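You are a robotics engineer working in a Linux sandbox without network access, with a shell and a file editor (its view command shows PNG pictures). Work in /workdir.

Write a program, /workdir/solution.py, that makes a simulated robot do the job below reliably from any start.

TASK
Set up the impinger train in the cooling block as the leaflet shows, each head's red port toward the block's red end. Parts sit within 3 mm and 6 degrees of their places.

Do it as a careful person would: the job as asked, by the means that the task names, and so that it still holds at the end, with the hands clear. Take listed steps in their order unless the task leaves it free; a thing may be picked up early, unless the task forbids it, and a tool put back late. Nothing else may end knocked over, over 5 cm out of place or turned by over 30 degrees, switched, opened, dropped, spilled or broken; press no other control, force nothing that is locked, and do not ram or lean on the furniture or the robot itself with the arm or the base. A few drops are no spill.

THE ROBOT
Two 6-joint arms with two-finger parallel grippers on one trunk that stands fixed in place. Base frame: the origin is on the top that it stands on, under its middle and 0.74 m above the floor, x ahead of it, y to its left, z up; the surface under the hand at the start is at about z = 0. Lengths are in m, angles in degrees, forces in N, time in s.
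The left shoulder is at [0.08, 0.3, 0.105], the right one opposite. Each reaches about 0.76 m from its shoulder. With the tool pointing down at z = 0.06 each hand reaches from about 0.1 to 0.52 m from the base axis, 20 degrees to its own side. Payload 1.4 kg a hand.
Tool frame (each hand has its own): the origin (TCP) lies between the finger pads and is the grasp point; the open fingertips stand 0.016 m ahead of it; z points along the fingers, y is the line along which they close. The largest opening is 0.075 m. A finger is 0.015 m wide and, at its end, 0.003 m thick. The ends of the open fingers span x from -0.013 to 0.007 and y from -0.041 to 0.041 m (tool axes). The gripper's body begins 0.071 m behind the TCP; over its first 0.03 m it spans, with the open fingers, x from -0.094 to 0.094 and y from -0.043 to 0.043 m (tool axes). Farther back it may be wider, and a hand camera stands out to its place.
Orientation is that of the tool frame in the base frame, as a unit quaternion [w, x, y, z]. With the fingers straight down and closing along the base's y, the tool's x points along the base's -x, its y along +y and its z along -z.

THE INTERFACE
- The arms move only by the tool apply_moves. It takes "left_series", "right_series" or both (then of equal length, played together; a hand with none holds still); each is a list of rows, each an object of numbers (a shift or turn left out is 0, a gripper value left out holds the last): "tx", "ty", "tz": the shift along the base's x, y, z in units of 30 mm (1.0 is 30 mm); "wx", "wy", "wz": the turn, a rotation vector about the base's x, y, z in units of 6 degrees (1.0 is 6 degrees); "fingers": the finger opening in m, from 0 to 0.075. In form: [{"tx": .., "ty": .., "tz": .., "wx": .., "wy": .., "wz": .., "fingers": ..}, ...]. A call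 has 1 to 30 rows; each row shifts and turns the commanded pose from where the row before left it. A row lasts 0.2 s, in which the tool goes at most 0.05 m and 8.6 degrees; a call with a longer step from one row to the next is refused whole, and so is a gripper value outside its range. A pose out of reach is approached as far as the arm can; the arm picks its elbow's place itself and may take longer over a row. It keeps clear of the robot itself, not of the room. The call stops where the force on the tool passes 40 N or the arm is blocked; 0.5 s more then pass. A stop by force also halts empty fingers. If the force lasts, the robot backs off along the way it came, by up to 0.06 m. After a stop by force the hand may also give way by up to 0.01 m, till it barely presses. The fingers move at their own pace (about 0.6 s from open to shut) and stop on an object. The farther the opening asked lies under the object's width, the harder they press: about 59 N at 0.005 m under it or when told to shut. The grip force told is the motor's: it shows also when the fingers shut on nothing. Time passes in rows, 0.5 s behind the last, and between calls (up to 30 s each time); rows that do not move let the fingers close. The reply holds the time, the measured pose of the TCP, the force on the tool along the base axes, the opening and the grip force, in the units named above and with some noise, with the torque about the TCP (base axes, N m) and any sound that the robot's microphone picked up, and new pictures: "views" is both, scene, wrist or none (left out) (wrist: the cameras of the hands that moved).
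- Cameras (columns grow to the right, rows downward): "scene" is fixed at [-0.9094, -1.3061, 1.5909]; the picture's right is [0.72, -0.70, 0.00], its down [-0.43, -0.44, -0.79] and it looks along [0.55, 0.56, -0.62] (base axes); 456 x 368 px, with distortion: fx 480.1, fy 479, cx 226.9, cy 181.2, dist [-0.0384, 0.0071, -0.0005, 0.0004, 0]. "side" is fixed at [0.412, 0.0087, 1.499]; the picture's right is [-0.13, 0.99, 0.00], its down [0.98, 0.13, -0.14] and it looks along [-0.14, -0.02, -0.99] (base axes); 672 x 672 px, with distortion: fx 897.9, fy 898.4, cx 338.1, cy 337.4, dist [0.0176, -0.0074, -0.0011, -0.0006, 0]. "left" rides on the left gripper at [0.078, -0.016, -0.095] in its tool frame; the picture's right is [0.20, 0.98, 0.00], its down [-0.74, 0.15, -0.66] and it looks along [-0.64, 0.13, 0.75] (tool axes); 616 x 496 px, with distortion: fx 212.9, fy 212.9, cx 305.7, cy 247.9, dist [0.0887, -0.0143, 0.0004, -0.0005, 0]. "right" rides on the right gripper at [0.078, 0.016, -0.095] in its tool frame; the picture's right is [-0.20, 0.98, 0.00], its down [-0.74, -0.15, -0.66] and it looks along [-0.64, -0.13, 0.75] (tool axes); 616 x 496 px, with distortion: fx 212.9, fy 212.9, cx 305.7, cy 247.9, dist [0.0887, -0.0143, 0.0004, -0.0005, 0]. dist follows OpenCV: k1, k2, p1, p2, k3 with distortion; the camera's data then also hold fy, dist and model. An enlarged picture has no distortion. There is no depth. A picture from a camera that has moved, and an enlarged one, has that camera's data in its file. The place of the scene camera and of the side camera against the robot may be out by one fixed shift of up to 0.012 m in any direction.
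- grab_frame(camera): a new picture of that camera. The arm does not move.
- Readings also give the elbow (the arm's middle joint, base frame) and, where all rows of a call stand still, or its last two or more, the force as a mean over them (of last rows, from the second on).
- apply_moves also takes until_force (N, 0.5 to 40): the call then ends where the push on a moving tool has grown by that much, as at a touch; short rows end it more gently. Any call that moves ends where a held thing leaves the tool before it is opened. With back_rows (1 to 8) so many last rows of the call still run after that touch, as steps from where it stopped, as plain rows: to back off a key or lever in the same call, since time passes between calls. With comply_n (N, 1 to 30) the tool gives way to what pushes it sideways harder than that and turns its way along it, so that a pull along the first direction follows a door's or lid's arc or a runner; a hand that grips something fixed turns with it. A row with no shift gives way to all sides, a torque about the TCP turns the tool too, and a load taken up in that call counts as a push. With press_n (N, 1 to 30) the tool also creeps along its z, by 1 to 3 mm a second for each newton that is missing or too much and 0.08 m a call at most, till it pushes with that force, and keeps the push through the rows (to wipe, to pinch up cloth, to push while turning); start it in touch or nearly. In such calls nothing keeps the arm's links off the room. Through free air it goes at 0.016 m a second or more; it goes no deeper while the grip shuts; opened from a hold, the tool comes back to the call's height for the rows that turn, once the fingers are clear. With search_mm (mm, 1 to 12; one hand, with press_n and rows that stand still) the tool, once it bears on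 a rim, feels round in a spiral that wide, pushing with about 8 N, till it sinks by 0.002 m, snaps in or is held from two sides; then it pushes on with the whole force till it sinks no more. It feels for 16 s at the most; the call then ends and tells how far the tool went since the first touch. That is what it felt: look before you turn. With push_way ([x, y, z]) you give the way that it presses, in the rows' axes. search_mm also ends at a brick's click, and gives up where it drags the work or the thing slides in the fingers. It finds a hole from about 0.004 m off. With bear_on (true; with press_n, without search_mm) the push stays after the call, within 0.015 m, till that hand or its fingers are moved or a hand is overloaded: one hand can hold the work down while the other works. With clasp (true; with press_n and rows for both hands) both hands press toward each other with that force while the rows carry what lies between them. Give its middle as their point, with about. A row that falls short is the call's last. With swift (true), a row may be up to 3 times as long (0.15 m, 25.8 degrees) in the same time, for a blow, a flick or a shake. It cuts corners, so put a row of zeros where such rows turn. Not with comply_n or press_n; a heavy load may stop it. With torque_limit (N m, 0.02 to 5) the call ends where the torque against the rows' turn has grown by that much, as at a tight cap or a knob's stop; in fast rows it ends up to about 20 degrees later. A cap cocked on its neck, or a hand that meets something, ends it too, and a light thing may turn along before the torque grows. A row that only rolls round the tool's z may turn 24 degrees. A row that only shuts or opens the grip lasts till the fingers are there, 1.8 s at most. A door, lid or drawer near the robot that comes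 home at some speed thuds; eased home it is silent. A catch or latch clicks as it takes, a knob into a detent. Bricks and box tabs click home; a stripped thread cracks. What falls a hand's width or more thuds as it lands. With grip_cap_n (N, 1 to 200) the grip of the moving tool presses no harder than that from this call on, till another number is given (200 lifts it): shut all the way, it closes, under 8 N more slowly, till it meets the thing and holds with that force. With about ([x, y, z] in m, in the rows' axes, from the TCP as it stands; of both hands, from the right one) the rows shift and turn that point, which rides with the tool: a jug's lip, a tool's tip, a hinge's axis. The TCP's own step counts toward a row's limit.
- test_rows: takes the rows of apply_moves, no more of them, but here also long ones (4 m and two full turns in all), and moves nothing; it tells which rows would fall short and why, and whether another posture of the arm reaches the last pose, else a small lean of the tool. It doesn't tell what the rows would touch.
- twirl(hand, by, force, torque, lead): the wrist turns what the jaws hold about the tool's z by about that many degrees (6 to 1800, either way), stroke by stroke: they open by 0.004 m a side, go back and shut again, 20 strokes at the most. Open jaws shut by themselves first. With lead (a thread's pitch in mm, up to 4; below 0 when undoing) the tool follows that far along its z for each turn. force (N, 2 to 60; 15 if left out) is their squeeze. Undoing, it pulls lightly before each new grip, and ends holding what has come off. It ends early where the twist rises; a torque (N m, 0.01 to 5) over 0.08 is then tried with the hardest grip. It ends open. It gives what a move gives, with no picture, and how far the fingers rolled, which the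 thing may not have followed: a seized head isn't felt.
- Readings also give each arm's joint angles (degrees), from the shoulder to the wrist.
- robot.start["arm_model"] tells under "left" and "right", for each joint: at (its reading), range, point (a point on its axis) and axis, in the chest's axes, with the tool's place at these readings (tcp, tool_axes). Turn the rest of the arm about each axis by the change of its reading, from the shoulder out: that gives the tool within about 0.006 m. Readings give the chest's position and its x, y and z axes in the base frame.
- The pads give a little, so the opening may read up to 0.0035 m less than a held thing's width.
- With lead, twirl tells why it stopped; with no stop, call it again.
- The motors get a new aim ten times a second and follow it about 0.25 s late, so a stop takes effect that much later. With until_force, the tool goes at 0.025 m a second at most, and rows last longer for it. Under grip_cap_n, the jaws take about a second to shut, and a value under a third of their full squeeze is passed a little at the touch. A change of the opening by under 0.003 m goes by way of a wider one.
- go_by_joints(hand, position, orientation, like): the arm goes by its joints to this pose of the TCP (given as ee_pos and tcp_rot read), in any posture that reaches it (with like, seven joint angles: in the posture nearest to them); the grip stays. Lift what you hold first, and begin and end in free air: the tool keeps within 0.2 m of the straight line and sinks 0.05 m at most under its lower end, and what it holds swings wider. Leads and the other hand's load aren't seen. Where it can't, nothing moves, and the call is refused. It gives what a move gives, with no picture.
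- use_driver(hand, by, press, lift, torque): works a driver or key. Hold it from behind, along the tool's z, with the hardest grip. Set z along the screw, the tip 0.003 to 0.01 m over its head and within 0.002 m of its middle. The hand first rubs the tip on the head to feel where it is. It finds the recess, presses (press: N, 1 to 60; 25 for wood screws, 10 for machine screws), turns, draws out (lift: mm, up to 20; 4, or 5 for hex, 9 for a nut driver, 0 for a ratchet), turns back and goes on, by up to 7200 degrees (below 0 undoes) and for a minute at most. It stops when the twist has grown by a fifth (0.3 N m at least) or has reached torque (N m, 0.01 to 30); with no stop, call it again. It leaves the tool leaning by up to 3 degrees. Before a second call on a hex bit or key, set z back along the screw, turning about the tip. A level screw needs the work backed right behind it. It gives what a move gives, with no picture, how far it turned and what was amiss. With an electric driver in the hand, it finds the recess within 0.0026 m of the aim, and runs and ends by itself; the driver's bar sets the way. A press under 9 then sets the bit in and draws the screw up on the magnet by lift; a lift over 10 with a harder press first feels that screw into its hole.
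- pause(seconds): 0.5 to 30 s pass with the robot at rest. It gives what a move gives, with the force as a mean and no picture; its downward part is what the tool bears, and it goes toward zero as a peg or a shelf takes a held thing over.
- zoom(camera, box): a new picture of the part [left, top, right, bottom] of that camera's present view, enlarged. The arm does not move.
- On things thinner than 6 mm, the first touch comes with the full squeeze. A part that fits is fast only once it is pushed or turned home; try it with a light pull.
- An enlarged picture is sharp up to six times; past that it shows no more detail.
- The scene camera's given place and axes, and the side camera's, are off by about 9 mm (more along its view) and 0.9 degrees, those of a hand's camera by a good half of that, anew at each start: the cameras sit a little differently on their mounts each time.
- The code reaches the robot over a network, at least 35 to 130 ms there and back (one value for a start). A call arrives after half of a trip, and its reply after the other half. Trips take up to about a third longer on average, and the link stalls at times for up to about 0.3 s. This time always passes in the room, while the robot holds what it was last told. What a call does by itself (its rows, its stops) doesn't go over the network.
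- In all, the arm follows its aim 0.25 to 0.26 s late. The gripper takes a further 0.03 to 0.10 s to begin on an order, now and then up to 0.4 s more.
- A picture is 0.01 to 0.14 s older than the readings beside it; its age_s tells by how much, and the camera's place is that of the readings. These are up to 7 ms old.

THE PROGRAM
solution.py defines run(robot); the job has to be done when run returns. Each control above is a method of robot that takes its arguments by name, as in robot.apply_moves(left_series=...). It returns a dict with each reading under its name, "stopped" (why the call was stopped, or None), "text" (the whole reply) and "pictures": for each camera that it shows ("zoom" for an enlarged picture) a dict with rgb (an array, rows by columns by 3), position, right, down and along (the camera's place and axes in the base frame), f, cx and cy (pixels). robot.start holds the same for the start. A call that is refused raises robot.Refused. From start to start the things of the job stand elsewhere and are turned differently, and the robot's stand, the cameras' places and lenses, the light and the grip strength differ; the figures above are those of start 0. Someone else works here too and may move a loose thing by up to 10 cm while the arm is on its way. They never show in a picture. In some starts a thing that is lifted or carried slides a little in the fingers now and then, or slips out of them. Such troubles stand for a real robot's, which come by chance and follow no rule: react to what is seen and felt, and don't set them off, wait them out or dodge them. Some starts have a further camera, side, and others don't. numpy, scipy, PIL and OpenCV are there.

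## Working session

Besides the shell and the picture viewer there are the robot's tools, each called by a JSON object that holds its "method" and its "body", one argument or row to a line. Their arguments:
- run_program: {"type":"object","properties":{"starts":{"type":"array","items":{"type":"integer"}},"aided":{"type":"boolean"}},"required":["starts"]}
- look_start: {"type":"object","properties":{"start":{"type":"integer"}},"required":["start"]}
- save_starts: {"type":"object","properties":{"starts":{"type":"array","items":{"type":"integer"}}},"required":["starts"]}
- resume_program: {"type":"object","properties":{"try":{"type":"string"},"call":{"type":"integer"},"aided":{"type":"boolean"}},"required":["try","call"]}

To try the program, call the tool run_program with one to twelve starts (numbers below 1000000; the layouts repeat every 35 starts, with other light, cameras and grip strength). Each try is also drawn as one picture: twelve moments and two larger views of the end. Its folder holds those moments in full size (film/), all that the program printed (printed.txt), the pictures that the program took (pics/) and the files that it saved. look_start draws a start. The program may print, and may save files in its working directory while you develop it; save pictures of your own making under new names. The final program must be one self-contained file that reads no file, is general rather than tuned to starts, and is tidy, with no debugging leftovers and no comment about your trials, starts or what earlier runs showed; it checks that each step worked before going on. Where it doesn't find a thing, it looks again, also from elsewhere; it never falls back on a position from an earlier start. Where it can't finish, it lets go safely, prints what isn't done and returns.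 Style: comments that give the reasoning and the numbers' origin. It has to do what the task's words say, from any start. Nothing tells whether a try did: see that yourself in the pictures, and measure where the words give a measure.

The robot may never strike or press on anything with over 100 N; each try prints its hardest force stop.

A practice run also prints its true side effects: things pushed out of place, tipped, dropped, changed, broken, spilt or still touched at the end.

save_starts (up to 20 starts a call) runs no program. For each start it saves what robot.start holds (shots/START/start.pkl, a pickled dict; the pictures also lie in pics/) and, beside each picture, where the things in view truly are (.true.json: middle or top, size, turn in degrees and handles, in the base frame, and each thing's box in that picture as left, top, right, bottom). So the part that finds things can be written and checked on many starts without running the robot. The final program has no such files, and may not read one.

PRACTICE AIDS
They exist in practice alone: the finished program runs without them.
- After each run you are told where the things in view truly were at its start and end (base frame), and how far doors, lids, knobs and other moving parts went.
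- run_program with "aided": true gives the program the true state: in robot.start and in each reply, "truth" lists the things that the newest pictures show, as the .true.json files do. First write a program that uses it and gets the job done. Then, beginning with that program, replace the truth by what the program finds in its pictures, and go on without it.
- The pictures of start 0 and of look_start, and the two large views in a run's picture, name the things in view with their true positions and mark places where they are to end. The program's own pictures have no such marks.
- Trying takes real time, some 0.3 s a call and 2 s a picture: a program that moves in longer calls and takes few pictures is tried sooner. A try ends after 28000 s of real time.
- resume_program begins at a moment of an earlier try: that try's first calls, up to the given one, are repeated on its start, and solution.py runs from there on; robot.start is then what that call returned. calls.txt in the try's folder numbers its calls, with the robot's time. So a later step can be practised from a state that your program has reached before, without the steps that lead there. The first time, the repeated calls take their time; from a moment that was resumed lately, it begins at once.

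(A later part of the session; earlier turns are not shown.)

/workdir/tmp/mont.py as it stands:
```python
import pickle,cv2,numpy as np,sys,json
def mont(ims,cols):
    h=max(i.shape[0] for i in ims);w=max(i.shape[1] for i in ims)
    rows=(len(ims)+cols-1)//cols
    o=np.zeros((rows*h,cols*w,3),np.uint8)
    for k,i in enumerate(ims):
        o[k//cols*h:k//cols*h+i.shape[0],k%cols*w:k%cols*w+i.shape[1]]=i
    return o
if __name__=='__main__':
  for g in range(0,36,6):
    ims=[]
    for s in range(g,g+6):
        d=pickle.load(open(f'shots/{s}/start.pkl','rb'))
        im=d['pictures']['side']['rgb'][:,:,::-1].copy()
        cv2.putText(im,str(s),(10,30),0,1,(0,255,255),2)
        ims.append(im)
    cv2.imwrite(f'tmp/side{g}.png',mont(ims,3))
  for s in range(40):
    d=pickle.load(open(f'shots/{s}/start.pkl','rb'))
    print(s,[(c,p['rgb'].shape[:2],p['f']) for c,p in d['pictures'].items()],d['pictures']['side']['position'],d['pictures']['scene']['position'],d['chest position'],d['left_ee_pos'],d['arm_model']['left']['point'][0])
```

View /workdir/tmp/side0.png

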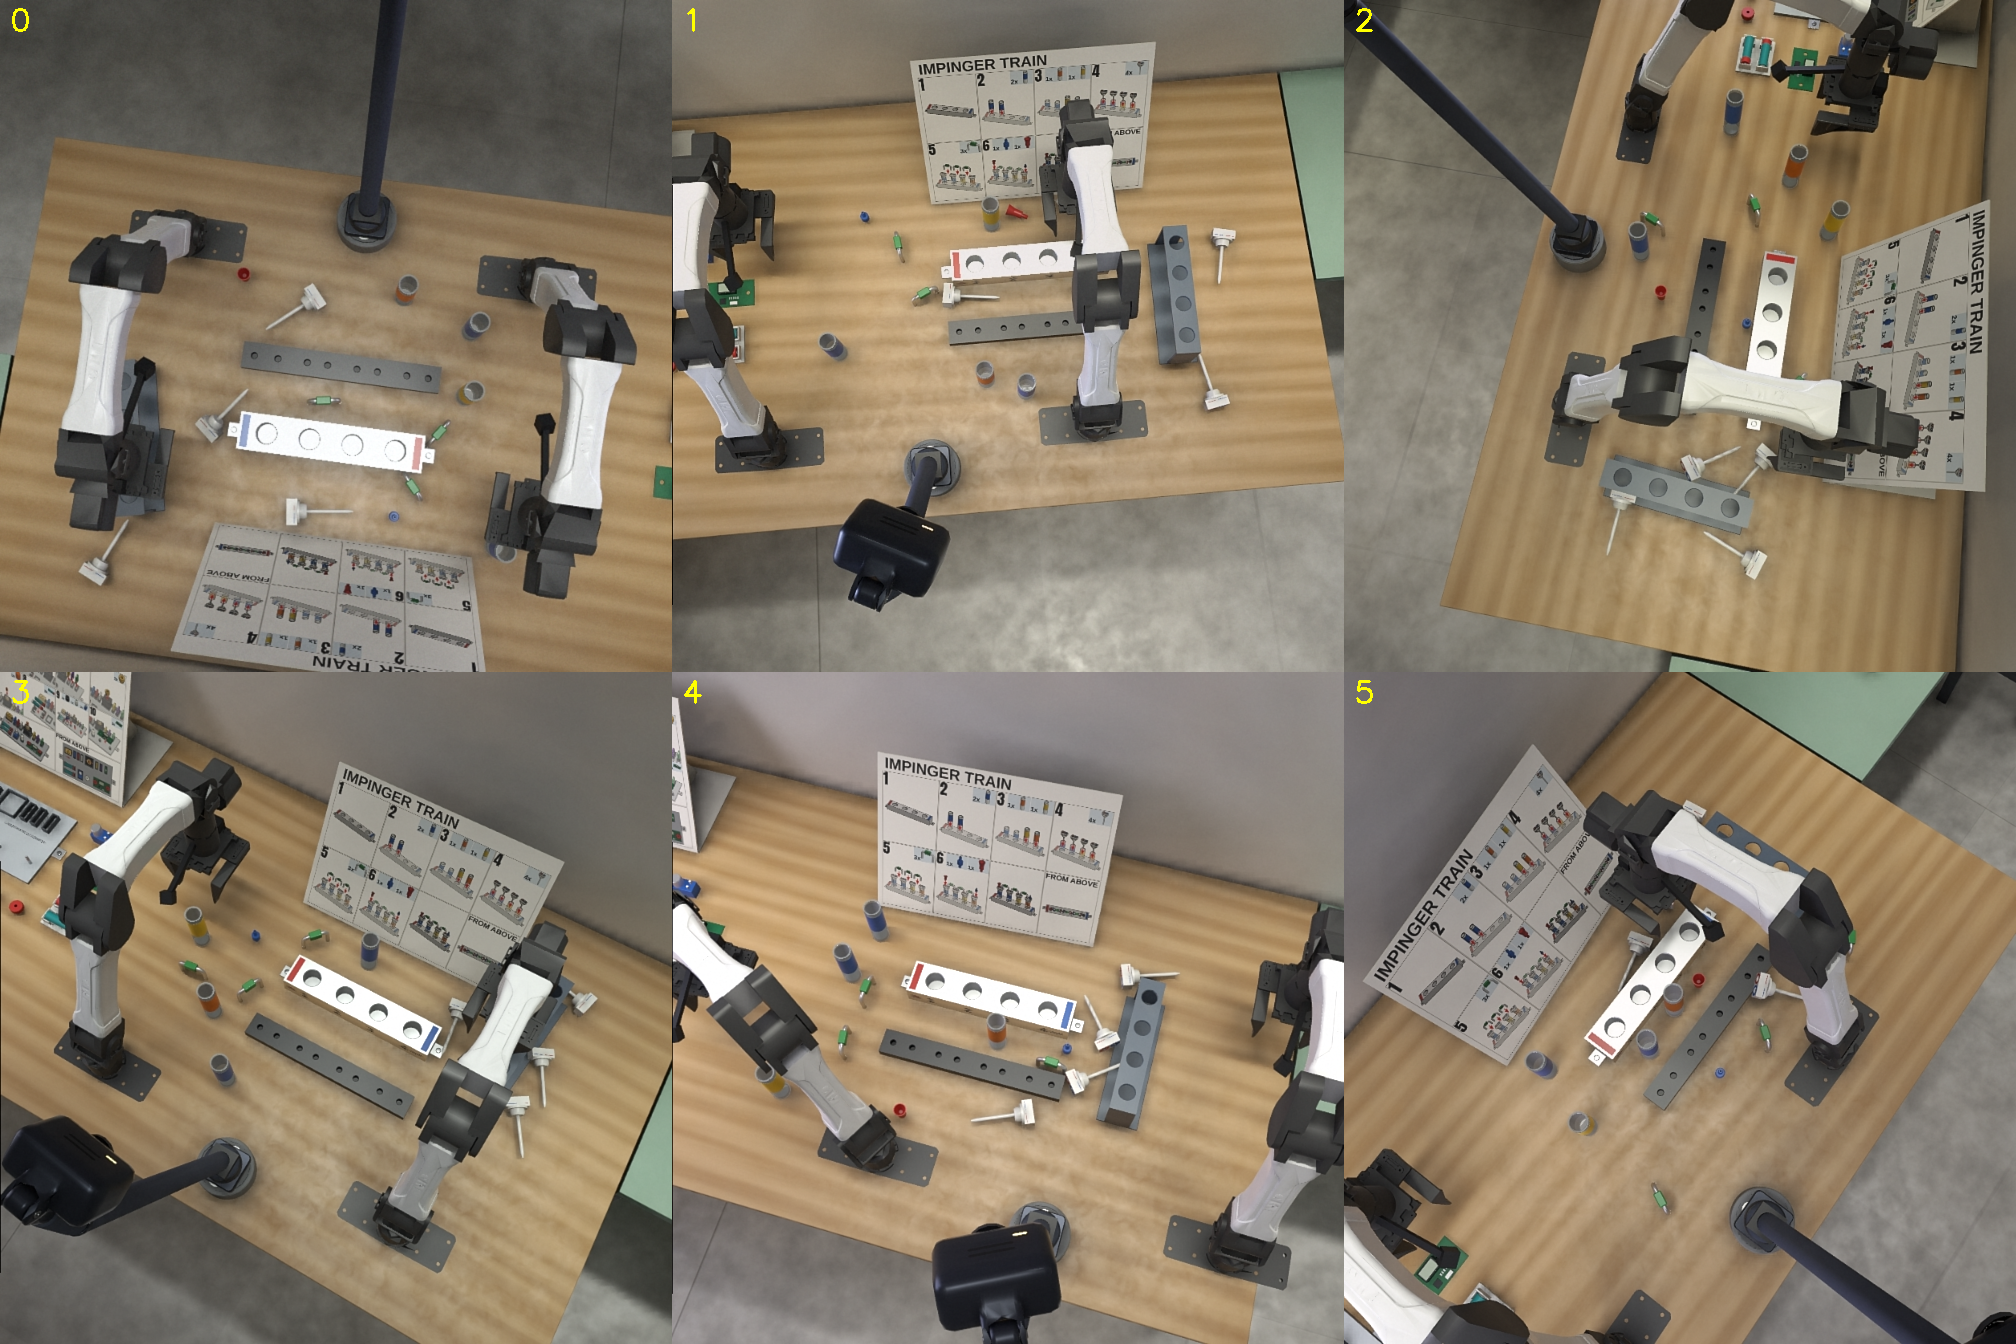

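```bash
cd /workdir; cat > tmp/tab.py <<'E'
import json,glob
def truth(s):
    seen={}
    for f in sorted(glob.glob(f'/workdir/shots/{s}/pics/*.true.json')):
        for t in json.load(open(f))['things']:
            seen[(t['name'],tuple(t.get('centre',t.get('top',[]))))]=t
    return list(seen.values())
if __name__=='__main__':
  names={}
  for s in range(36):
    T=truth(s)
    o=f'{s}:'
    for n,a in [('impinger bottle','B'),('impinger head','H'),('bridge tube','U'),('inlet nozzle','Z'),('outlet nipple','N'),('head stand','S')]:
        o+=' '+a
        for t in T:
            if t['name']==n:
                o+=' (%d,%d'%(t['centre'][0]*100,t['centre'][1]*100)
                if n=='head stand': o+=' y%d'%t['yaw']
                if t['tilt']!=(90 if a=='H' else 0): o+=' t%d z%d'%(t['tilt'],t['centre'][2]*1000)
                elif a=='H' and t['centre'][2]!=0.018: o+=' z%d'%(t['centre'][2]*1000)
                o+=')'
    for t in T: names[t['name']]=names.get(t['name'],0)+1
    print(o)
  print(names)
E
python3 tmp/tab.py
```

```text
0: B (50,27) (16,19) (26,20) (11,7) H (16,-10) (58,-33) (34,-18 t114 z31) (48,-1) U (42,12) (33,16) (31,-3) Z (12,-19) N (47,10) S (41,-32 y13)
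1: B (23,16) (12,-18) (46,-14) (15,-10) H (46,-32 t79 z12) (31,-9) (11,-51) (35,-57) U (30,-31) (42,3) (32,0) Z (48,-19 t84 z8) N (49,10) S
2: B (11,1) (24,30) (46,11) (37,21) H (36,-48) (38,-36) (31,-34 t79 z11) (17,-47 z24) U (12,6) (43,-19) (31,12) Z (17,-7) N (33,-9) S (26,-41 y-5)
3: B (46,-2) (13,9) (35,28) (23,18) H (59,-37) (31,-41) (42,-22) (41,-41) U (30,13) (28,25) (45,8) Z (17,-30) N (40,18) S (45,-34 y-8)
4: B (45,43) (36,45) (11,49) (30,15) H (50,-7) (38,0) (29,-2) (17,11) U (33,41) (22,41) (28,5) Z (13,27) N (32,3) S
5: B (42,1) (31,-11) (31,5) (32,-19) H (42,-21) (50,-46) (18,-33 t74 z16) (48,-33) U (14,7) (16,-24) (14,-47) Z (31,-25) N (19,-15) S
6: B (41,9) (24,11) (19,20) (36,28) H (51,-41) (15,-20) (28,-47) (31,-12) U (46,-15) (46,-8) (32,-4) Z (10,-12) N (32,20) S (33,-38 y0)
7: B (37,7) (31,-18) (32,-3) (15,-13) H (45,-39 t77 z13) (43,-24 t79 z12) (15,-44) (46,-30) U (30,-31) (22,-11) (48,-38 t85 z6) Z (14,-61) N (31,-47) S
8: B (45,25) (26,28) (31,36) (30,3) H (45,2 t79 z11) (44,-38) (16,-22) (28,-23 z24) U (49,34) (48,-11) (9,9) Z (29,-2) N (35,28) S (31,-29 y1)
9: B (30,-10) (31,-24) (11,3) (43,5) H (31,-59) (38,-60) (52,-51) (16,-37) U (14,-12) (46,-20) (12,-47) Z (30,3) N (21,2) S
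10: B (26,13) (9,0) (12,13) (19,22) H (13,-19) (43,-30) (27,-42) (41,-46) U (11,-12) (21,1) (33,15) Z (17,-5) N (31,-9) S (29,-38 y6)
11: B (4,11) (27,-1) (29,20) (17,24) H (39,-25) (16,-47) (32,-32 z24) (14,-41) U (6,-15) (39,5) (42,-6) Z (13,-11) N (28,-17) S (28,-37 y9)
12: B (14,-13) (36,26) (25,15) (31,-5) H (31,-13 t114 z31) (44,-33) (47,-20) (44,-43) U (13,-21) (45,-9) (13,-44) Z (43,6) N (25,-4) S (36,-37 y4)
13: B (23,5) (40,0) (32,-7) (44,16) H (50,-43) (45,-20 t101 z24) (45,-61) (45,-29 t114 z31) U (29,-38) (15,-3) (27,0) Z (15,-28) N (33,-21) S
14: B (22,17) (45,21) (38,21) (17,5) H (51,-38) (31,-48) (17,-40) (44,-5) U (39,7 t90 z7) (39,-23) (12,-13) Z (33,-3 t1 z21) N (33,13) S (33,-38 y0)
15: B (34,1) (24,17) (39,11) (18,-11) H (39,-37 z24) (18,-29 t73 z17) (18,-49) (31,-14) U (44,-10) (16,-2) (41,-51) Z (32,-3 t83 z8) N (17,-18) S (33,-43 y0)
16: B (18,-13) (41,5) (10,5) (38,13) H (22,-39) (47,-35) (31,-33) (50,2 t126 z49) U (31,19) (15,-3) (27,8) Z (30,-52) N (16,-18) S (33,-43 y0)
17: B (30,42) (8,14) (42,41) (36,38) H (15,8) (21,-26) (40,-21) (42,14) U (45,0) (10,-15) (30,8) Z (47,5) N (30,0) S (39,-16 y-8)
18: B (25,13) (15,2) (40,7) (31,26) H (45,-51) (33,-18 t104 z56) (21,-37) (16,-46) U (15,-34) (49,-36) (29,6) Z (32,-18 t83 z8) N (11,-12) S (34,-43 y2)
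19: B (31,8) (39,20) (22,9) (45,-17) H (33,-48) (54,-50 z24) (56,-39) (41,-13 t107 z58) U (29,-5) (16,-22) (46,-5) Z (28,-37) N (41,2) S (43,-45 y-7)
20: B (38,18) (23,-27) (16,4) (41,29) H (31,-6 t79 z12) (38,-44) (39,-30) (46,0) U (8,-17) (17,12) (33,5) Z (44,-18) N (32,-3 t90 z8) S (35,-35 y-1)
21: B (44,39) (23,22) (6,8) (45,18) H (18,-9) (35,-18) (50,-26) (18,-34) U (26,31) (46,8) (32,24) Z (28,-19) N (21,-1 t90 z8) S (34,-30 y-4)
22: B (40,1) (47,-1) (48,11) (43,-22) H (36,-54) (48,-32) (46,-40) (17,-40) U (39,-3) (11,-6) (14,8) Z (49,-18) N (19,-10) S (33,-45 y-2)
23: B (37,21) (14,13) (41,15) (34,10) H (32,-28) (17,-19 t114 z31) (28,-47) (44,-11) U (29,29) (50,-31) (32,-5) Z (28,11) N (22,12) S (33,-38 y0)
24: B (40,26) (11,15) (13,39) (41,32) H (52,-20) (15,3) (46,11 t78 z13) (34,-25 z24) U (45,-7) (29,23) (31,2) Z (30,-11) N (34,50) S (35,-20 y12)
25: B (32,26) (32,33) (22,25) (46,-2) H (47,-11 t79 z11) (48,-13 t79 z12) (44,-38) (6,-10) U (11,-5) (44,9) (16,-12) Z (17,5) N (11,13) S (37,-30 y-3)
26: B (13,-7) (42,-11) (13,-21) (34,5) H (43,-48) (18,-63) (42,-42) (27,-66) U (13,-34) (12,-47) (32,-11) Z (41,-68) N (45,-29) S
27: B (42,35) (16,11) (28,37) (31,6) H (47,-10) (46,4 t78 z13) (15,-7) (32,-10) U (30,-5) (31,25 t85 z6) (48,8 t85 z6) Z (45,12) N (46,31) S (33,-18 y0)
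28: B (23,39) (22,22) (46,30) (52,31) H (34,-39 t79 z12) (53,0 t134 z45) (48,-7) (47,2 t114 z31) U (13,-17) (14,2) (46,-22) Z (30,0) N (32,21) S (40,-32 y-6)
29: B (30,37) (46,19) (42,33) (45,4) H (23,-27) (16,-21) (51,-16) (47,-4) U (27,-11) (18,-2) (31,-5) Z (45,-28) N (17,13) S (32,-19 y2)
30: B (23,16) (27,9) (45,16) (48,-4) H (30,-22) (37,-41) (13,-55) (45,-26) U (42,3) (11,0) (44,-33) Z (14,-24) N (11,-8) S
31: B (23,18) (14,20) (19,29) (39,-7) H (31,-43) (46,-41) (41,-19) (41,-1 t180 z54) U (9,-11) (25,-3 t85 z6) (9,5) Z (37,4) N (26,9) S (31,-36 y14)
32: B (17,8) (29,6) (10,1) (47,16) H (38,-52) (46,-44) (42,-19) (53,-61) U (46,-12) (24,-17 t14 z27) (15,-30) Z (48,-25) N (34,5) S
33: B (15,-9) (27,6) (42,6) (44,-24) H (46,-5 t101 z24) (15,-39) (32,-29 t116 z33) (32,-27 t114 z31) U (32,-19) (7,-6) (31,-1) Z (51,-49) N (29,-5 t90 z8) S (30,-46 y-3)
34: B (44,-2) (30,-19) (33,-1) (32,-10) H (15,-45) (18,-57) (42,-20 t78 z13) (36,-50) U (15,0) (44,-46) (31,-39) Z (31,-51) N (39,-4) S
35: B (50,27) (16,19) (26,20) (11,7) H (16,-10) (58,-33) (34,-18 t114 z31) (48,-1) U (42,12) (33,16) (31,-3) Z (12,-19) N (47,10) S (41,-32 y13)
{'impinger bottle': 144, 'impinger head': 144, 'bridge tube': 108, 'inlet nozzle': 36, 'outlet nipple': 36, 'head stand': 26, 'display board': 31, 'cell block': 3, 'air pump': 10, 'battery cell': 29, 'leaflet': 5, 'fittings block': 4}
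```

View /workdir/tmp/side6.png

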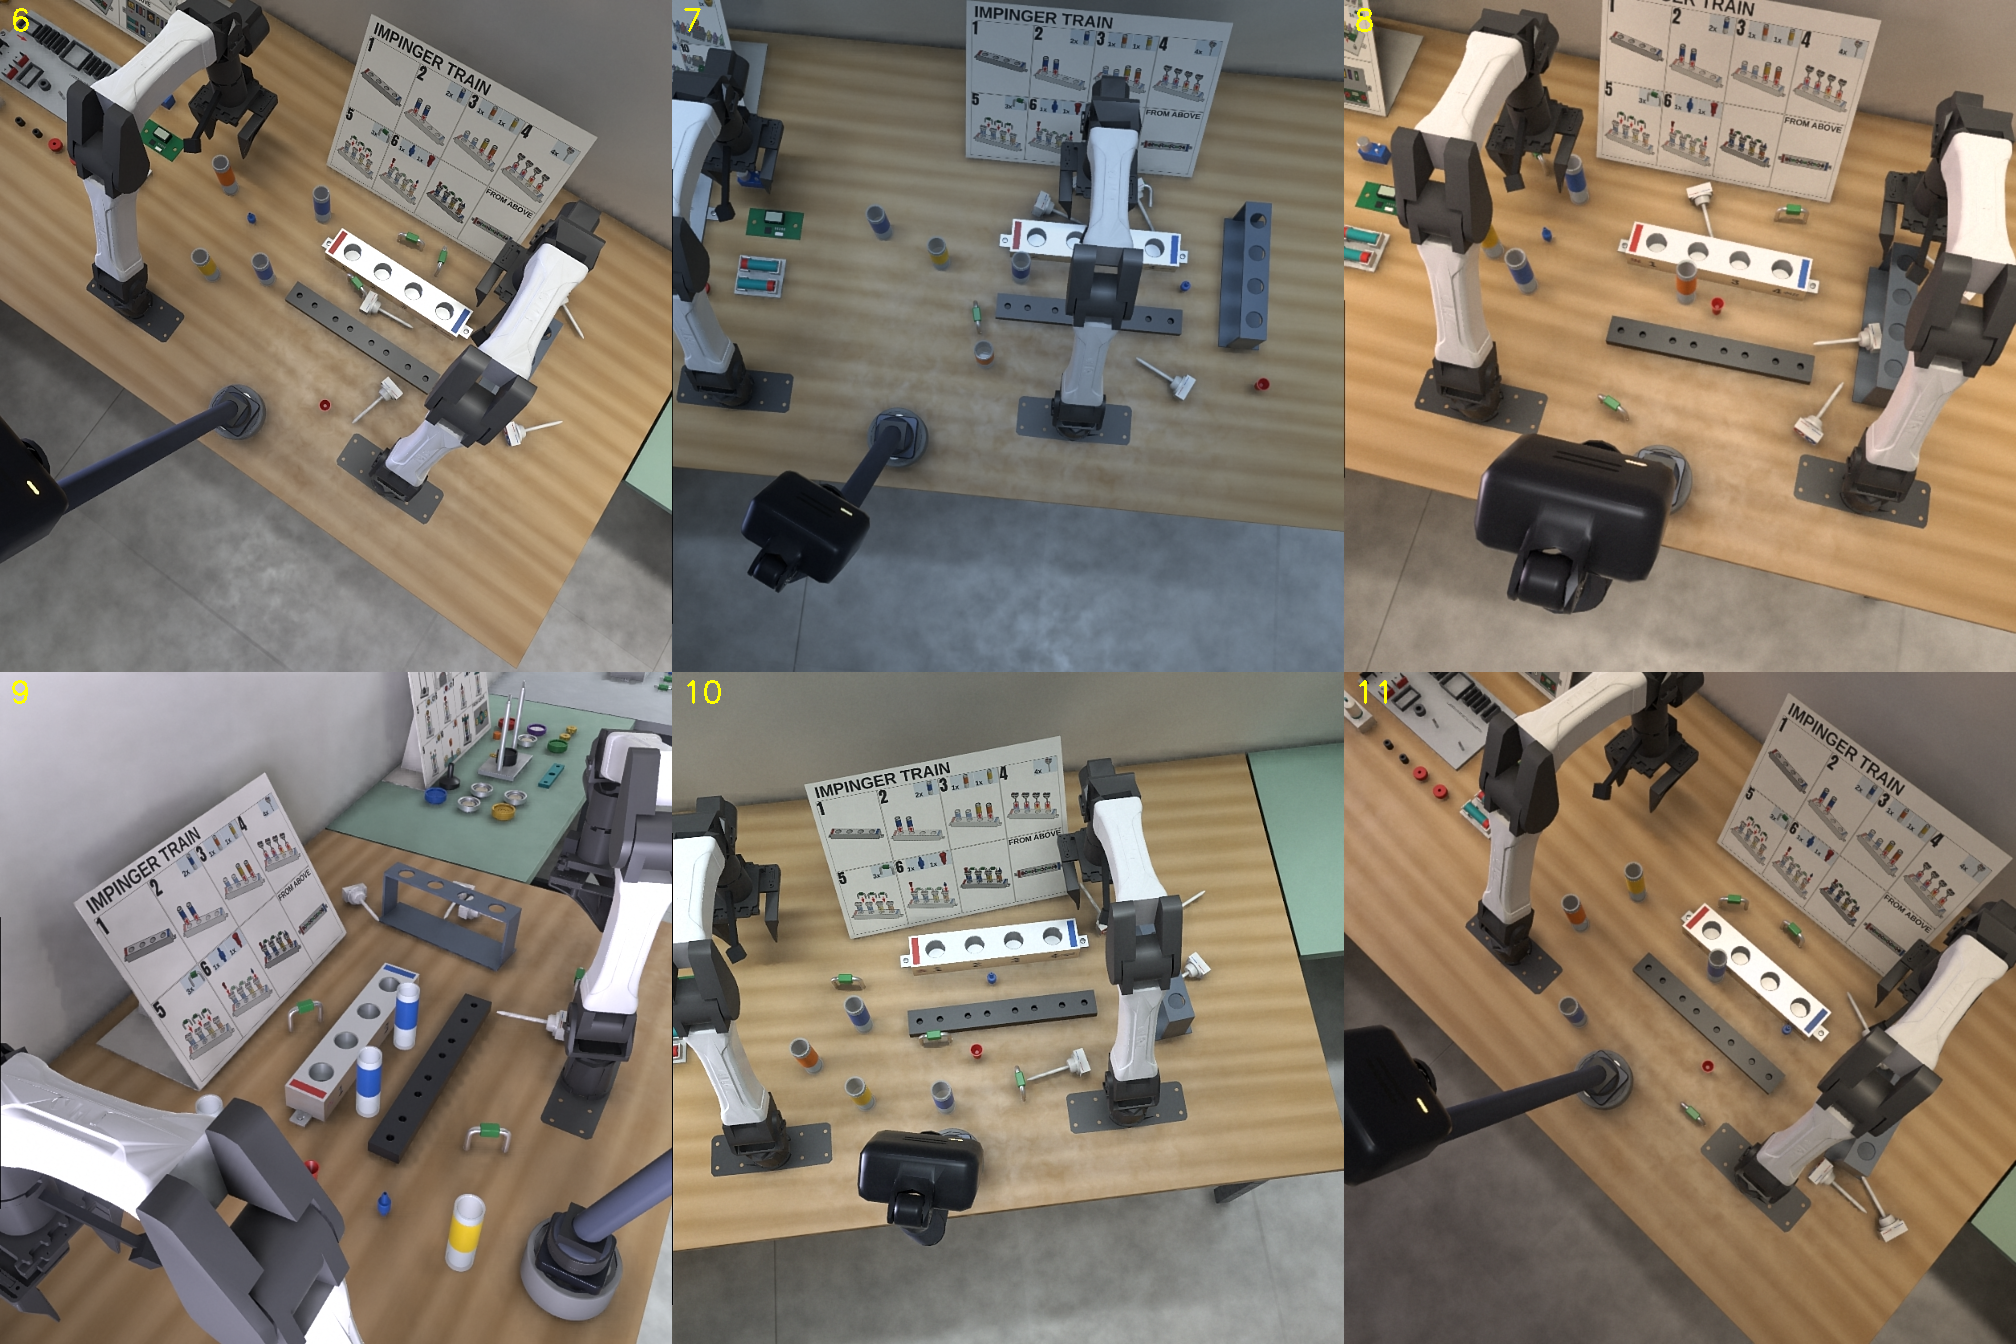

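```bash
cd /workdir; cat > solution.py <<'E'
import numpy as np, cv2, time, pickle, os, sys
def run(robot):
    print(os.getcwd(), sys.version, os.cpu_count())
    print([a for a in dir(robot) if not a.startswith('_')])
    def z(name,cam,box):
        t=time.time()
        r=robot.zoom(camera=cam,box=box)
        p=r['pictures']['zoom']
        print(name,time.time()-t,r['text'],{k:(v if k!='rgb' else v.shape) for k,v in p.items()})
        cv2.imwrite(name+'.png',p['rgb'][:,:,::-1])
    print(robot.start.get('truth'))
    z('leaf','side',[200,70,460,280])
    z('l1','side',[205,95,325,185])
    z('l2','side',[320,110,450,210])
    z('l3','side',[205,165,325,255])
    z('l4','side',[310,180,440,280])
    z('full','side',[0,0,672,672])
    z('fullL','left',[0,0,616,496])
    z('halfL','left',[154,50,462,298])
    z('blk','side',[220,270,420,380])
    z('hd','side',[380,320,480,430])
    t=time.time(); r=robot.grab_frame(camera='left'); print(time.time()-t, r['text'])
E
```

```text
(no output)
```

{"method": "run_program", "body": {
  "starts": [4],
  "aided": true
}}

```text
start 4: the program ran to its end; ended at 2 s after 11 calls; force stops 0; side effects: none; picture: runs/003_start4/film.png
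truly, at the start (base frame, m): impinger bottle middle [0.456, 0.433, 0.053], turned -168.0 degrees; impinger bottle middle [0.361, 0.455, 0.053], turned -15.0 degrees; impinger bottle middle [0.118, 0.499, 0.053], turned -93.0 degrees; impinger bottle middle [0.307, 0.159, 0.053], turned 36.0 degrees; impinger head middle [0.501, -0.077, 0.018], turned -160.0 degrees; impinger head middle [0.388, -0.003, 0.018], turned -52.0 degrees; impinger head middle [0.292, -0.028, 0.018], turned -142.0 degrees; impinger head middle [0.173, 0.112, 0.018], turned 23.0 degrees; bridge tube middle [0.332, 0.412, 0.024], turned -2.0 degrees; bridge tube middle [0.228, 0.417, 0.024], turned -170.0 degrees; bridge tube middle [0.283, 0.053, 0.024], turned -94.0 degrees; inlet nozzle middle [0.132, 0.279, 0.021], turned 95.0 degrees; outlet nipple middle [0.321, 0.035, 0.021], turned -7.0 degrees; battery cell middle [0.247, 0.785, 0.016], turned -90.0 degrees; cell block middle [0.265, 0.785, 0.011], turned -90.0 degrees; battery cell middle [0.283, 0.785, 0.016], turned 90.0 degrees
truly, at the end (base frame, m): impinger bottle middle [0.456, 0.433, 0.053], turned -168.0 degrees; impinger bottle middle [0.361, 0.455, 0.053], turned -15.0 degrees; impinger bottle middle [0.118, 0.499, 0.053], turned -93.0 degrees; impinger bottle middle [0.307, 0.159, 0.053], turned 36.0 degrees; impinger head middle [0.501, -0.077, 0.018], turned -160.0 degrees; impinger head middle [0.388, -0.003, 0.018], turned -52.0 degrees; impinger head middle [0.292, -0.028, 0.018], turned -142.0 degrees; impinger head middle [0.173, 0.112, 0.018], turned 23.0 degrees; bridge tube middle [0.332, 0.412, 0.024], turned -2.0 degrees; bridge tube middle [0.228, 0.417, 0.024], turned -170.0 degrees; bridge tube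 middle [0.283, 0.053, 0.024], turned -94.0 degrees; inlet nozzle middle [0.132, 0.279, 0.021], turned 95.0 degrees; outlet nipple middle [0.321, 0.035, 0.021], turned -7.0 degrees; battery cell middle [0.247, 0.785, 0.016], turned -90.0 degrees; cell block middle [0.265, 0.785, 0.011], turned -90.0 degrees; battery cell middle [0.283, 0.785, 0.016], turned 90.0 degrees
 -0.9611,  0.    ]), 'down': array([-0.8915, -0.2563, -0.3736]), 'along': array([ 0.359 ,  0.1032, -0.9276]), 'f': 4174.6, 'cx': 93.5, 'cy': 1250.9, 'age_s': 0.047, 'rgb': (672, 672, 3)}
l3 1.0717706680297852 5.61 times; it has an f, cx and cy of its own {'position': array([-0.1647, -0.0082,  1.3651]), 'right': array([ 0.2763, -0.9611,  0.    ]), 'down': array([-0.8915, -0.2563, -0.3736]), 'along': array([ 0.359 ,  0.1032, -0.9276]), 'f': 4526.2, 'cx': 745.1, 'cy': 1048.5, 'age_s': 0.03, 'rgb': (672, 672, 3)}
l4 0.9596965312957764 5.17 times; it has an f, cx and cy of its own {'position': array([-0.1647, -0.0082,  1.3651]), 'right': array([ 0.2763, -0.9611,  0.    ]), 'down': array([-0.8915, -0.2563, -0.3736]), 'along': array([ 0.359 ,  0.1032, -0.9276]), 'f': 4174.6, 'cx': 145.3, 'cy': 890.5, 'age_s': 0.024, 'rgb': (672, 672, 3)}
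full 1.1772947311401367 1.00 times; it has an f, cx and cy of its own {'position': array([-0.1647, -0.0082,  1.3651]), 'right': array([ 0.2763, -0.9611,  0.    ]), 'down': array([-0.8915, -0.2563, -0.3736]), 'along': array([ 0.359 ,  0.1032, -0.9276]), 'f': 810.0, 'cx': 337.6, 'cy': 336.9, 'age_s': 0.04, 'rgb': (672, 672, 3)}
fullL 1.1096432209014893 1.09 times; it has an f, cx and cy of its own {'position': array([0.1117, 0.6095, 0.2168]), 'right': array([-0.2042,  0.9789,  0.0097]), 'down': array([0.7403, 0.1479, 0.6558]), 'along': array([ 0.6405,  0.1411, -0.7549]), 'f': 232.7, 'cx': 307.5, 'cy': 250.3, 'age_s': 0.021, 'rgb': (500, 616, 3)}
halfL 0.8323910236358643 2.09 times; it has an f, cx and cy of its own {'position': array([0.1117, 0.6095, 0.2168]), 'right': array([-0.2042,  0.9789,  0.0097]), 'down': array([0.7403, 0.1479, 0.6558]), 'along': array([ 0.6405,  0.1411, -0.7549]), 'f': 444.3, 'cx': 303.3, 'cy': 393.1, 'age_s': 0.028, 'rgb': (500, 616, 3)}
blk 1.1433072090148926 3.36 times; it has an f, cx and cy of its own {'position': array([-0.1647, -0.0082,  1.3651]), 'right': array([ 0.2763, -0.9611,  0.    ]), 'down': array([-0.8915, -0.2563, -0.3736]), 'along': array([ 0.359 ,  0.1032, -0.9276]), 'f': 2713.8, 'cx': 396.6, 'cy': 377.3, 'age_s': 0.024, 'rgb': (672, 672, 3)}
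hd 1.208906888961792 6.11 times; it has an f, cx and cy of its own {'position': array([-0.1647, -0.0082,  1.3651]), 'right': array([ 0.2763, -0.9611,  0.    ]), 'down': array([-0.8915, -0.2563, -0.3736]), 'along': array([ 0.359 ,  0.1032, -0.9276]), 'f': 4935.2, 'cx': -225.9, 'cy': 106.2, 'age_s': 0.04, 'rgb': (672, 672, 3)}
0.8124737739562988 taken
```

```bash
cd /workdir; ls -R runs/003_start4 | head -60; cut -c1-300 runs/003_start4/printed.txt | head -4; cat runs/003_start4/calls.txt | cut -c1-200; python3 -c "
import sys; sys.path.insert(0,'tmp')
from mont import *
R='runs/003_start4/'
cv2.imwrite('tmp/a.png',mont([cv2.imread(R+n+'.png') for n in ['l1','l2','blk','l3','l4','hd']],3))"
```

```text
runs/003_start4:
blk.png
calls.txt
film
film.png
full.png
fullL.png
halfL.png
hd.png
l1.png
l2.png
l3.png
l4.png
leaf.png
pics
printed.txt
solution.py

runs/003_start4/film:
00_0s.png
01_0s.png
02_0s.png
03_0s.png
04_0s.png
05_0s.png
06_2s.png
07_2s.png
08_2s.png
09_2s.png
10_2s.png
11_2s.png

runs/003_start4/pics:
000_left.json
000_left.png
000_right.json
000_right.png
000_scene.json
000_scene.png
000_side.json
000_side.png
001_zoom.json
001_zoom.png
002_zoom.json
002_zoom.png
003_zoom.json
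003_zoom.png
004_zoom.json
004_zoom.png
005_zoom.json
005_zoom.png
006_zoom.json
006_zoom.png
007_zoom.json
007_zoom.png
008_zoom.json
008_zoom.png
009_zoom.json
009_zoom.png
010_zoom.json
/workdir/runs/003_start4 3.13.15 (main, Aug  5 2026, 12:25:43) [GCC 15.3.0] 2
['Refused', 'start']
[{'name': 'impinger bottle', 'centre': [0.456, 0.433, 0.053], 'size': [0.032, 0.032, 0.105], 'yaw': -168.0, 'tilt': 0, 'foot_top_z': [0.0, 0.105]}, {'name': 'impinger bottle', 'centre': [0.361, 0.455, 0.053], 'size': [0.032, 0.032, 0.105], 'yaw': -15.0, 'tilt': 0, 'foot_top_z': [0.0, 0.105]}, {'name
leaf 1.2894456386566162 2.59 times; it has an f, cx and cy of its own {'position': array([-0.1647, -0.0082,  1.3651]), 'right': array([ 0.2763, -0.9611,  0.    ]), 'down': array([-0.8915, -0.2563, -0.3736]), 'along': array([ 0.359 ,  0.1032, -0.9276]), 'f': 2087.9, 'cx': 356.7, 'cy': 754.5, 'age_s':
1 0.1 s zoom
2 0.3 s zoom
3 0.4 s zoom
4 0.6 s zoom
5 0.7 s zoom
6 0.9 s zoom
7 1.0 s zoom
8 1.2 s zoom
9 1.3 s zoom
10 1.5 s zoom
11 1.6 s grab_frame
```

View /workdir/tmp/a.png

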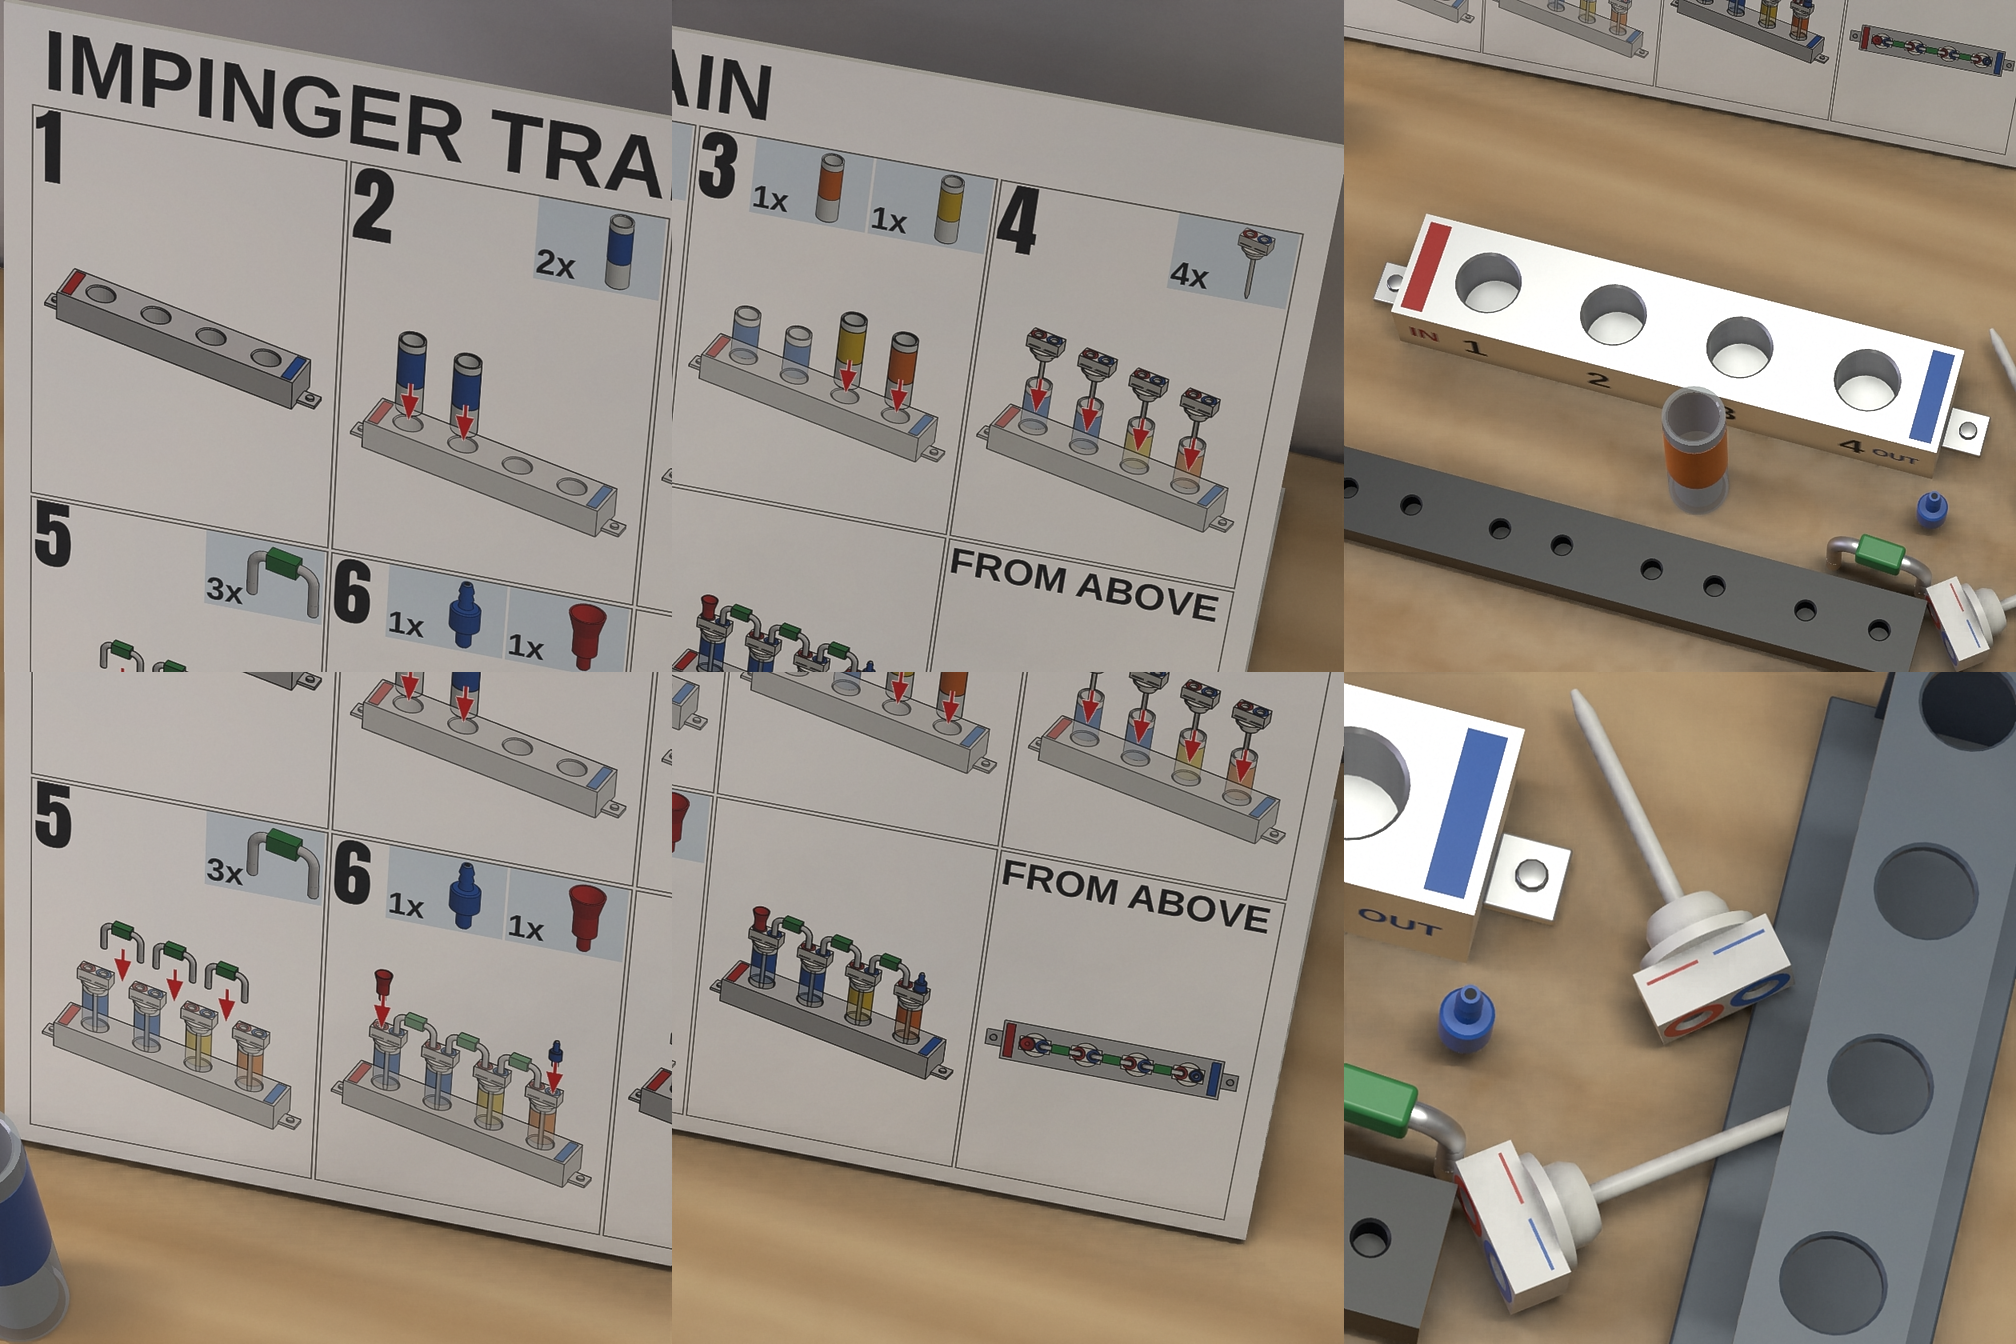

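View /workdir/runs/003_start4/film.png

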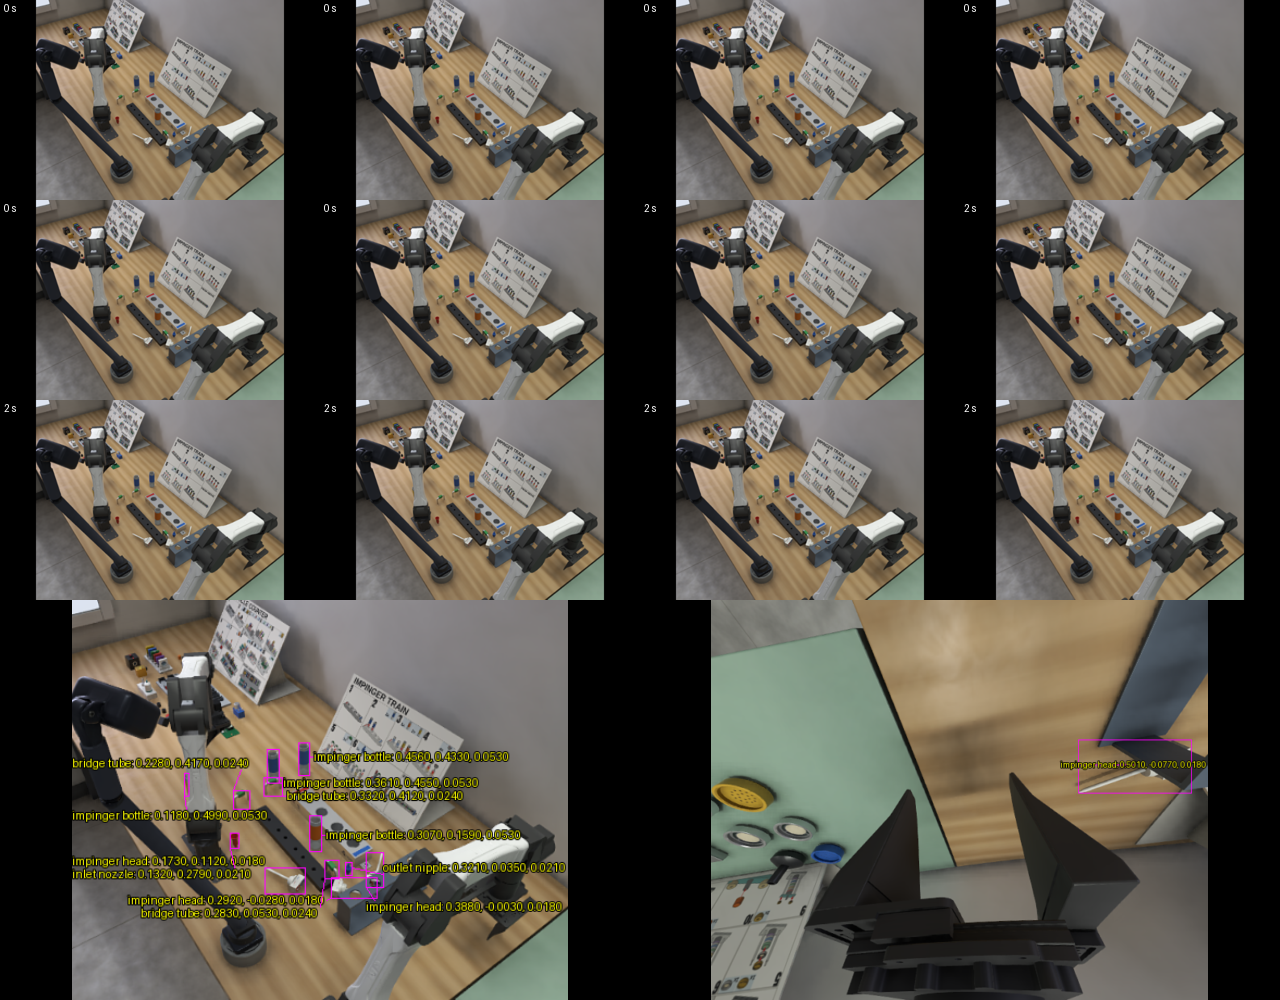

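```bash
cd /workdir; which gcc cc g++ clang; python3 -c "import numba" ; python3 -c "import matplotlib"; lscpu | grep -E "Model name|Flags" | cut -c1-200; python3 - <<'E'
import sys; sys.path.insert(0,'tmp')
from mont import *
from tab import truth
# top-down rectified side views of all layouts
def ortho(p,res=0.0032):
    xs=np.arange(0.72,-0.05,-res); ys=np.arange(0.75,-0.85,-res)
    X,Y=np.meshgrid(xs,ys,indexing='ij'); P=np.stack([X,Y,0*X+0.01],-1)-p['position']
    R=np.array([p['right'],p['down'],p['along']]); c=P@R.T
    u=c[...,0]/c[...,2]*p['f']+p['cx']; v=c[...,1]/c[...,2]*p['f']+p['cy']
    return cv2.remap(p['rgb'][:,:,::-1],u.astype('f4'),v.astype('f4'),cv2.INTER_LINEAR)
ims=[]
for s in range(12,36):
    d=pickle.load(open(f'shots/{s}/start.pkl','rb'))
    im=ortho(d['pictures']['side']); cv2.putText(im,str(s),(5,20),0,.7,(0,255,255),2); ims.append(im)
cv2.imwrite('tmp/a.png',mont(ims,4))
for s in range(36):
    for t in truth(s):
        if t['name'] in('leaflet','fittings block'): print(s,t)
    d=pickle.load(open(f'shots/{s}/start.pkl','rb'))
    if abs(d['left_ee_pos'][0]-.397)>.01 or abs(d['right_ee_pos'][0]-.397)>.01 or d['right_ee_pos'][2]>.135 or d['left_ee_pos'][2]>.135: print(s,d['left_ee_pos'],d['right_ee_pos'])
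E
```

```text
4 [0.1887, 0.6266, 0.1218] [0.3958, -0.2968, 0.127]
9 [0.3976, 0.2966, 0.1267] [0.1112, -0.5512, 0.1263]
17 {'name': 'leaflet', 'centre': [0.611, 0.162, 0.133], 'size': [0.42, 0.193, 0.265], 'yaw': -88.0, 'tilt': 0, 'foot_top_z': [0.0, 0.265], 'box': [369, 28, 627, 321]}
17 {'name': 'fittings block', 'centre': [0.25, 0.09, 0.01], 'size': [0.33, 0.044, 0.02], 'yaw': -90.0, 'tilt': 0, 'foot_top_z': [0.0, 0.02], 'box': [284, 263, 404, 417]}
24 {'name': 'leaflet', 'centre': [0.579, 0.2, 0.133], 'size': [0.42, 0.193, 0.265], 'yaw': -96.0, 'tilt': 0, 'foot_top_z': [0.0, 0.265], 'box': [253, 16, 521, 322]}
24 {'name': 'fittings block', 'centre': [0.25, 0.09, 0.01], 'size': [0.33, 0.044, 0.02], 'yaw': -90.0, 'tilt': 0, 'foot_top_z': [0.0, 0.02], 'box': [220, 338, 414, 471]}
26 [0.3973, 0.2966, 0.1202] [0.085, -0.6435, 0.1214]
27 {'name': 'fittings block', 'centre': [0.25, 0.09, 0.01], 'size': [0.33, 0.044, 0.02], 'yaw': -90.0, 'tilt': 0, 'foot_top_z': [0.0, 0.02], 'box': [202, 275, 393, 362]}
27 {'name': 'leaflet', 'centre': [0.624, 0.13, 0.133], 'size': [0.42, 0.193, 0.265], 'yaw': -90.0, 'tilt': 0, 'foot_top_z': [0.0, 0.265], 'box': [223, -2, 503, 208]}
29 {'name': 'fittings block', 'centre': [0.25, 0.09, 0.01], 'size': [0.33, 0.044, 0.02], 'yaw': -90.0, 'tilt': 0, 'foot_top_z': [0.0, 0.02], 'box': [251, 300, 412, 427]}
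29 {'name': 'leaflet', 'centre': [0.624, 0.13, 0.133], 'size': [0.42, 0.193, 0.265], 'yaw': -90.0, 'tilt': 0, 'foot_top_z': [0.0, 0.265], 'box': [319, 38, 586, 305]}
31 {'name': 'leaflet', 'centre': [0.56, -0.084, 0.133], 'size': [0.42, 0.193, 0.265], 'yaw': -90.0, 'tilt': 0, 'foot_top_z': [0.0, 0.265], 'box': [278, 81, 564, 322]}which: no gcc in (/usr/local/sbin:/usr/local/bin:/usr/sbin:/usr/bin:/sbin:/bin)
which: no cc in (/usr/local/sbin:/usr/local/bin:/usr/sbin:/usr/bin:/sbin:/bin)
which: no g++ in (/usr/local/sbin:/usr/local/bin:/usr/sbin:/usr/bin:/sbin:/bin)
which: no clang in (/usr/local/sbin:/usr/local/bin:/usr/sbin:/usr/bin:/sbin:/bin)
Traceback (most recent call last):
  File "<string>", line 1, in <module>
    import numba
ModuleNotFoundError: No module named 'numba'
Traceback (most recent call last):
  File "<string>", line 1, in <module>
    import matplotlib
ModuleNotFoundError: No module named 'matplotlib'
bash: lscpu: command not found
```

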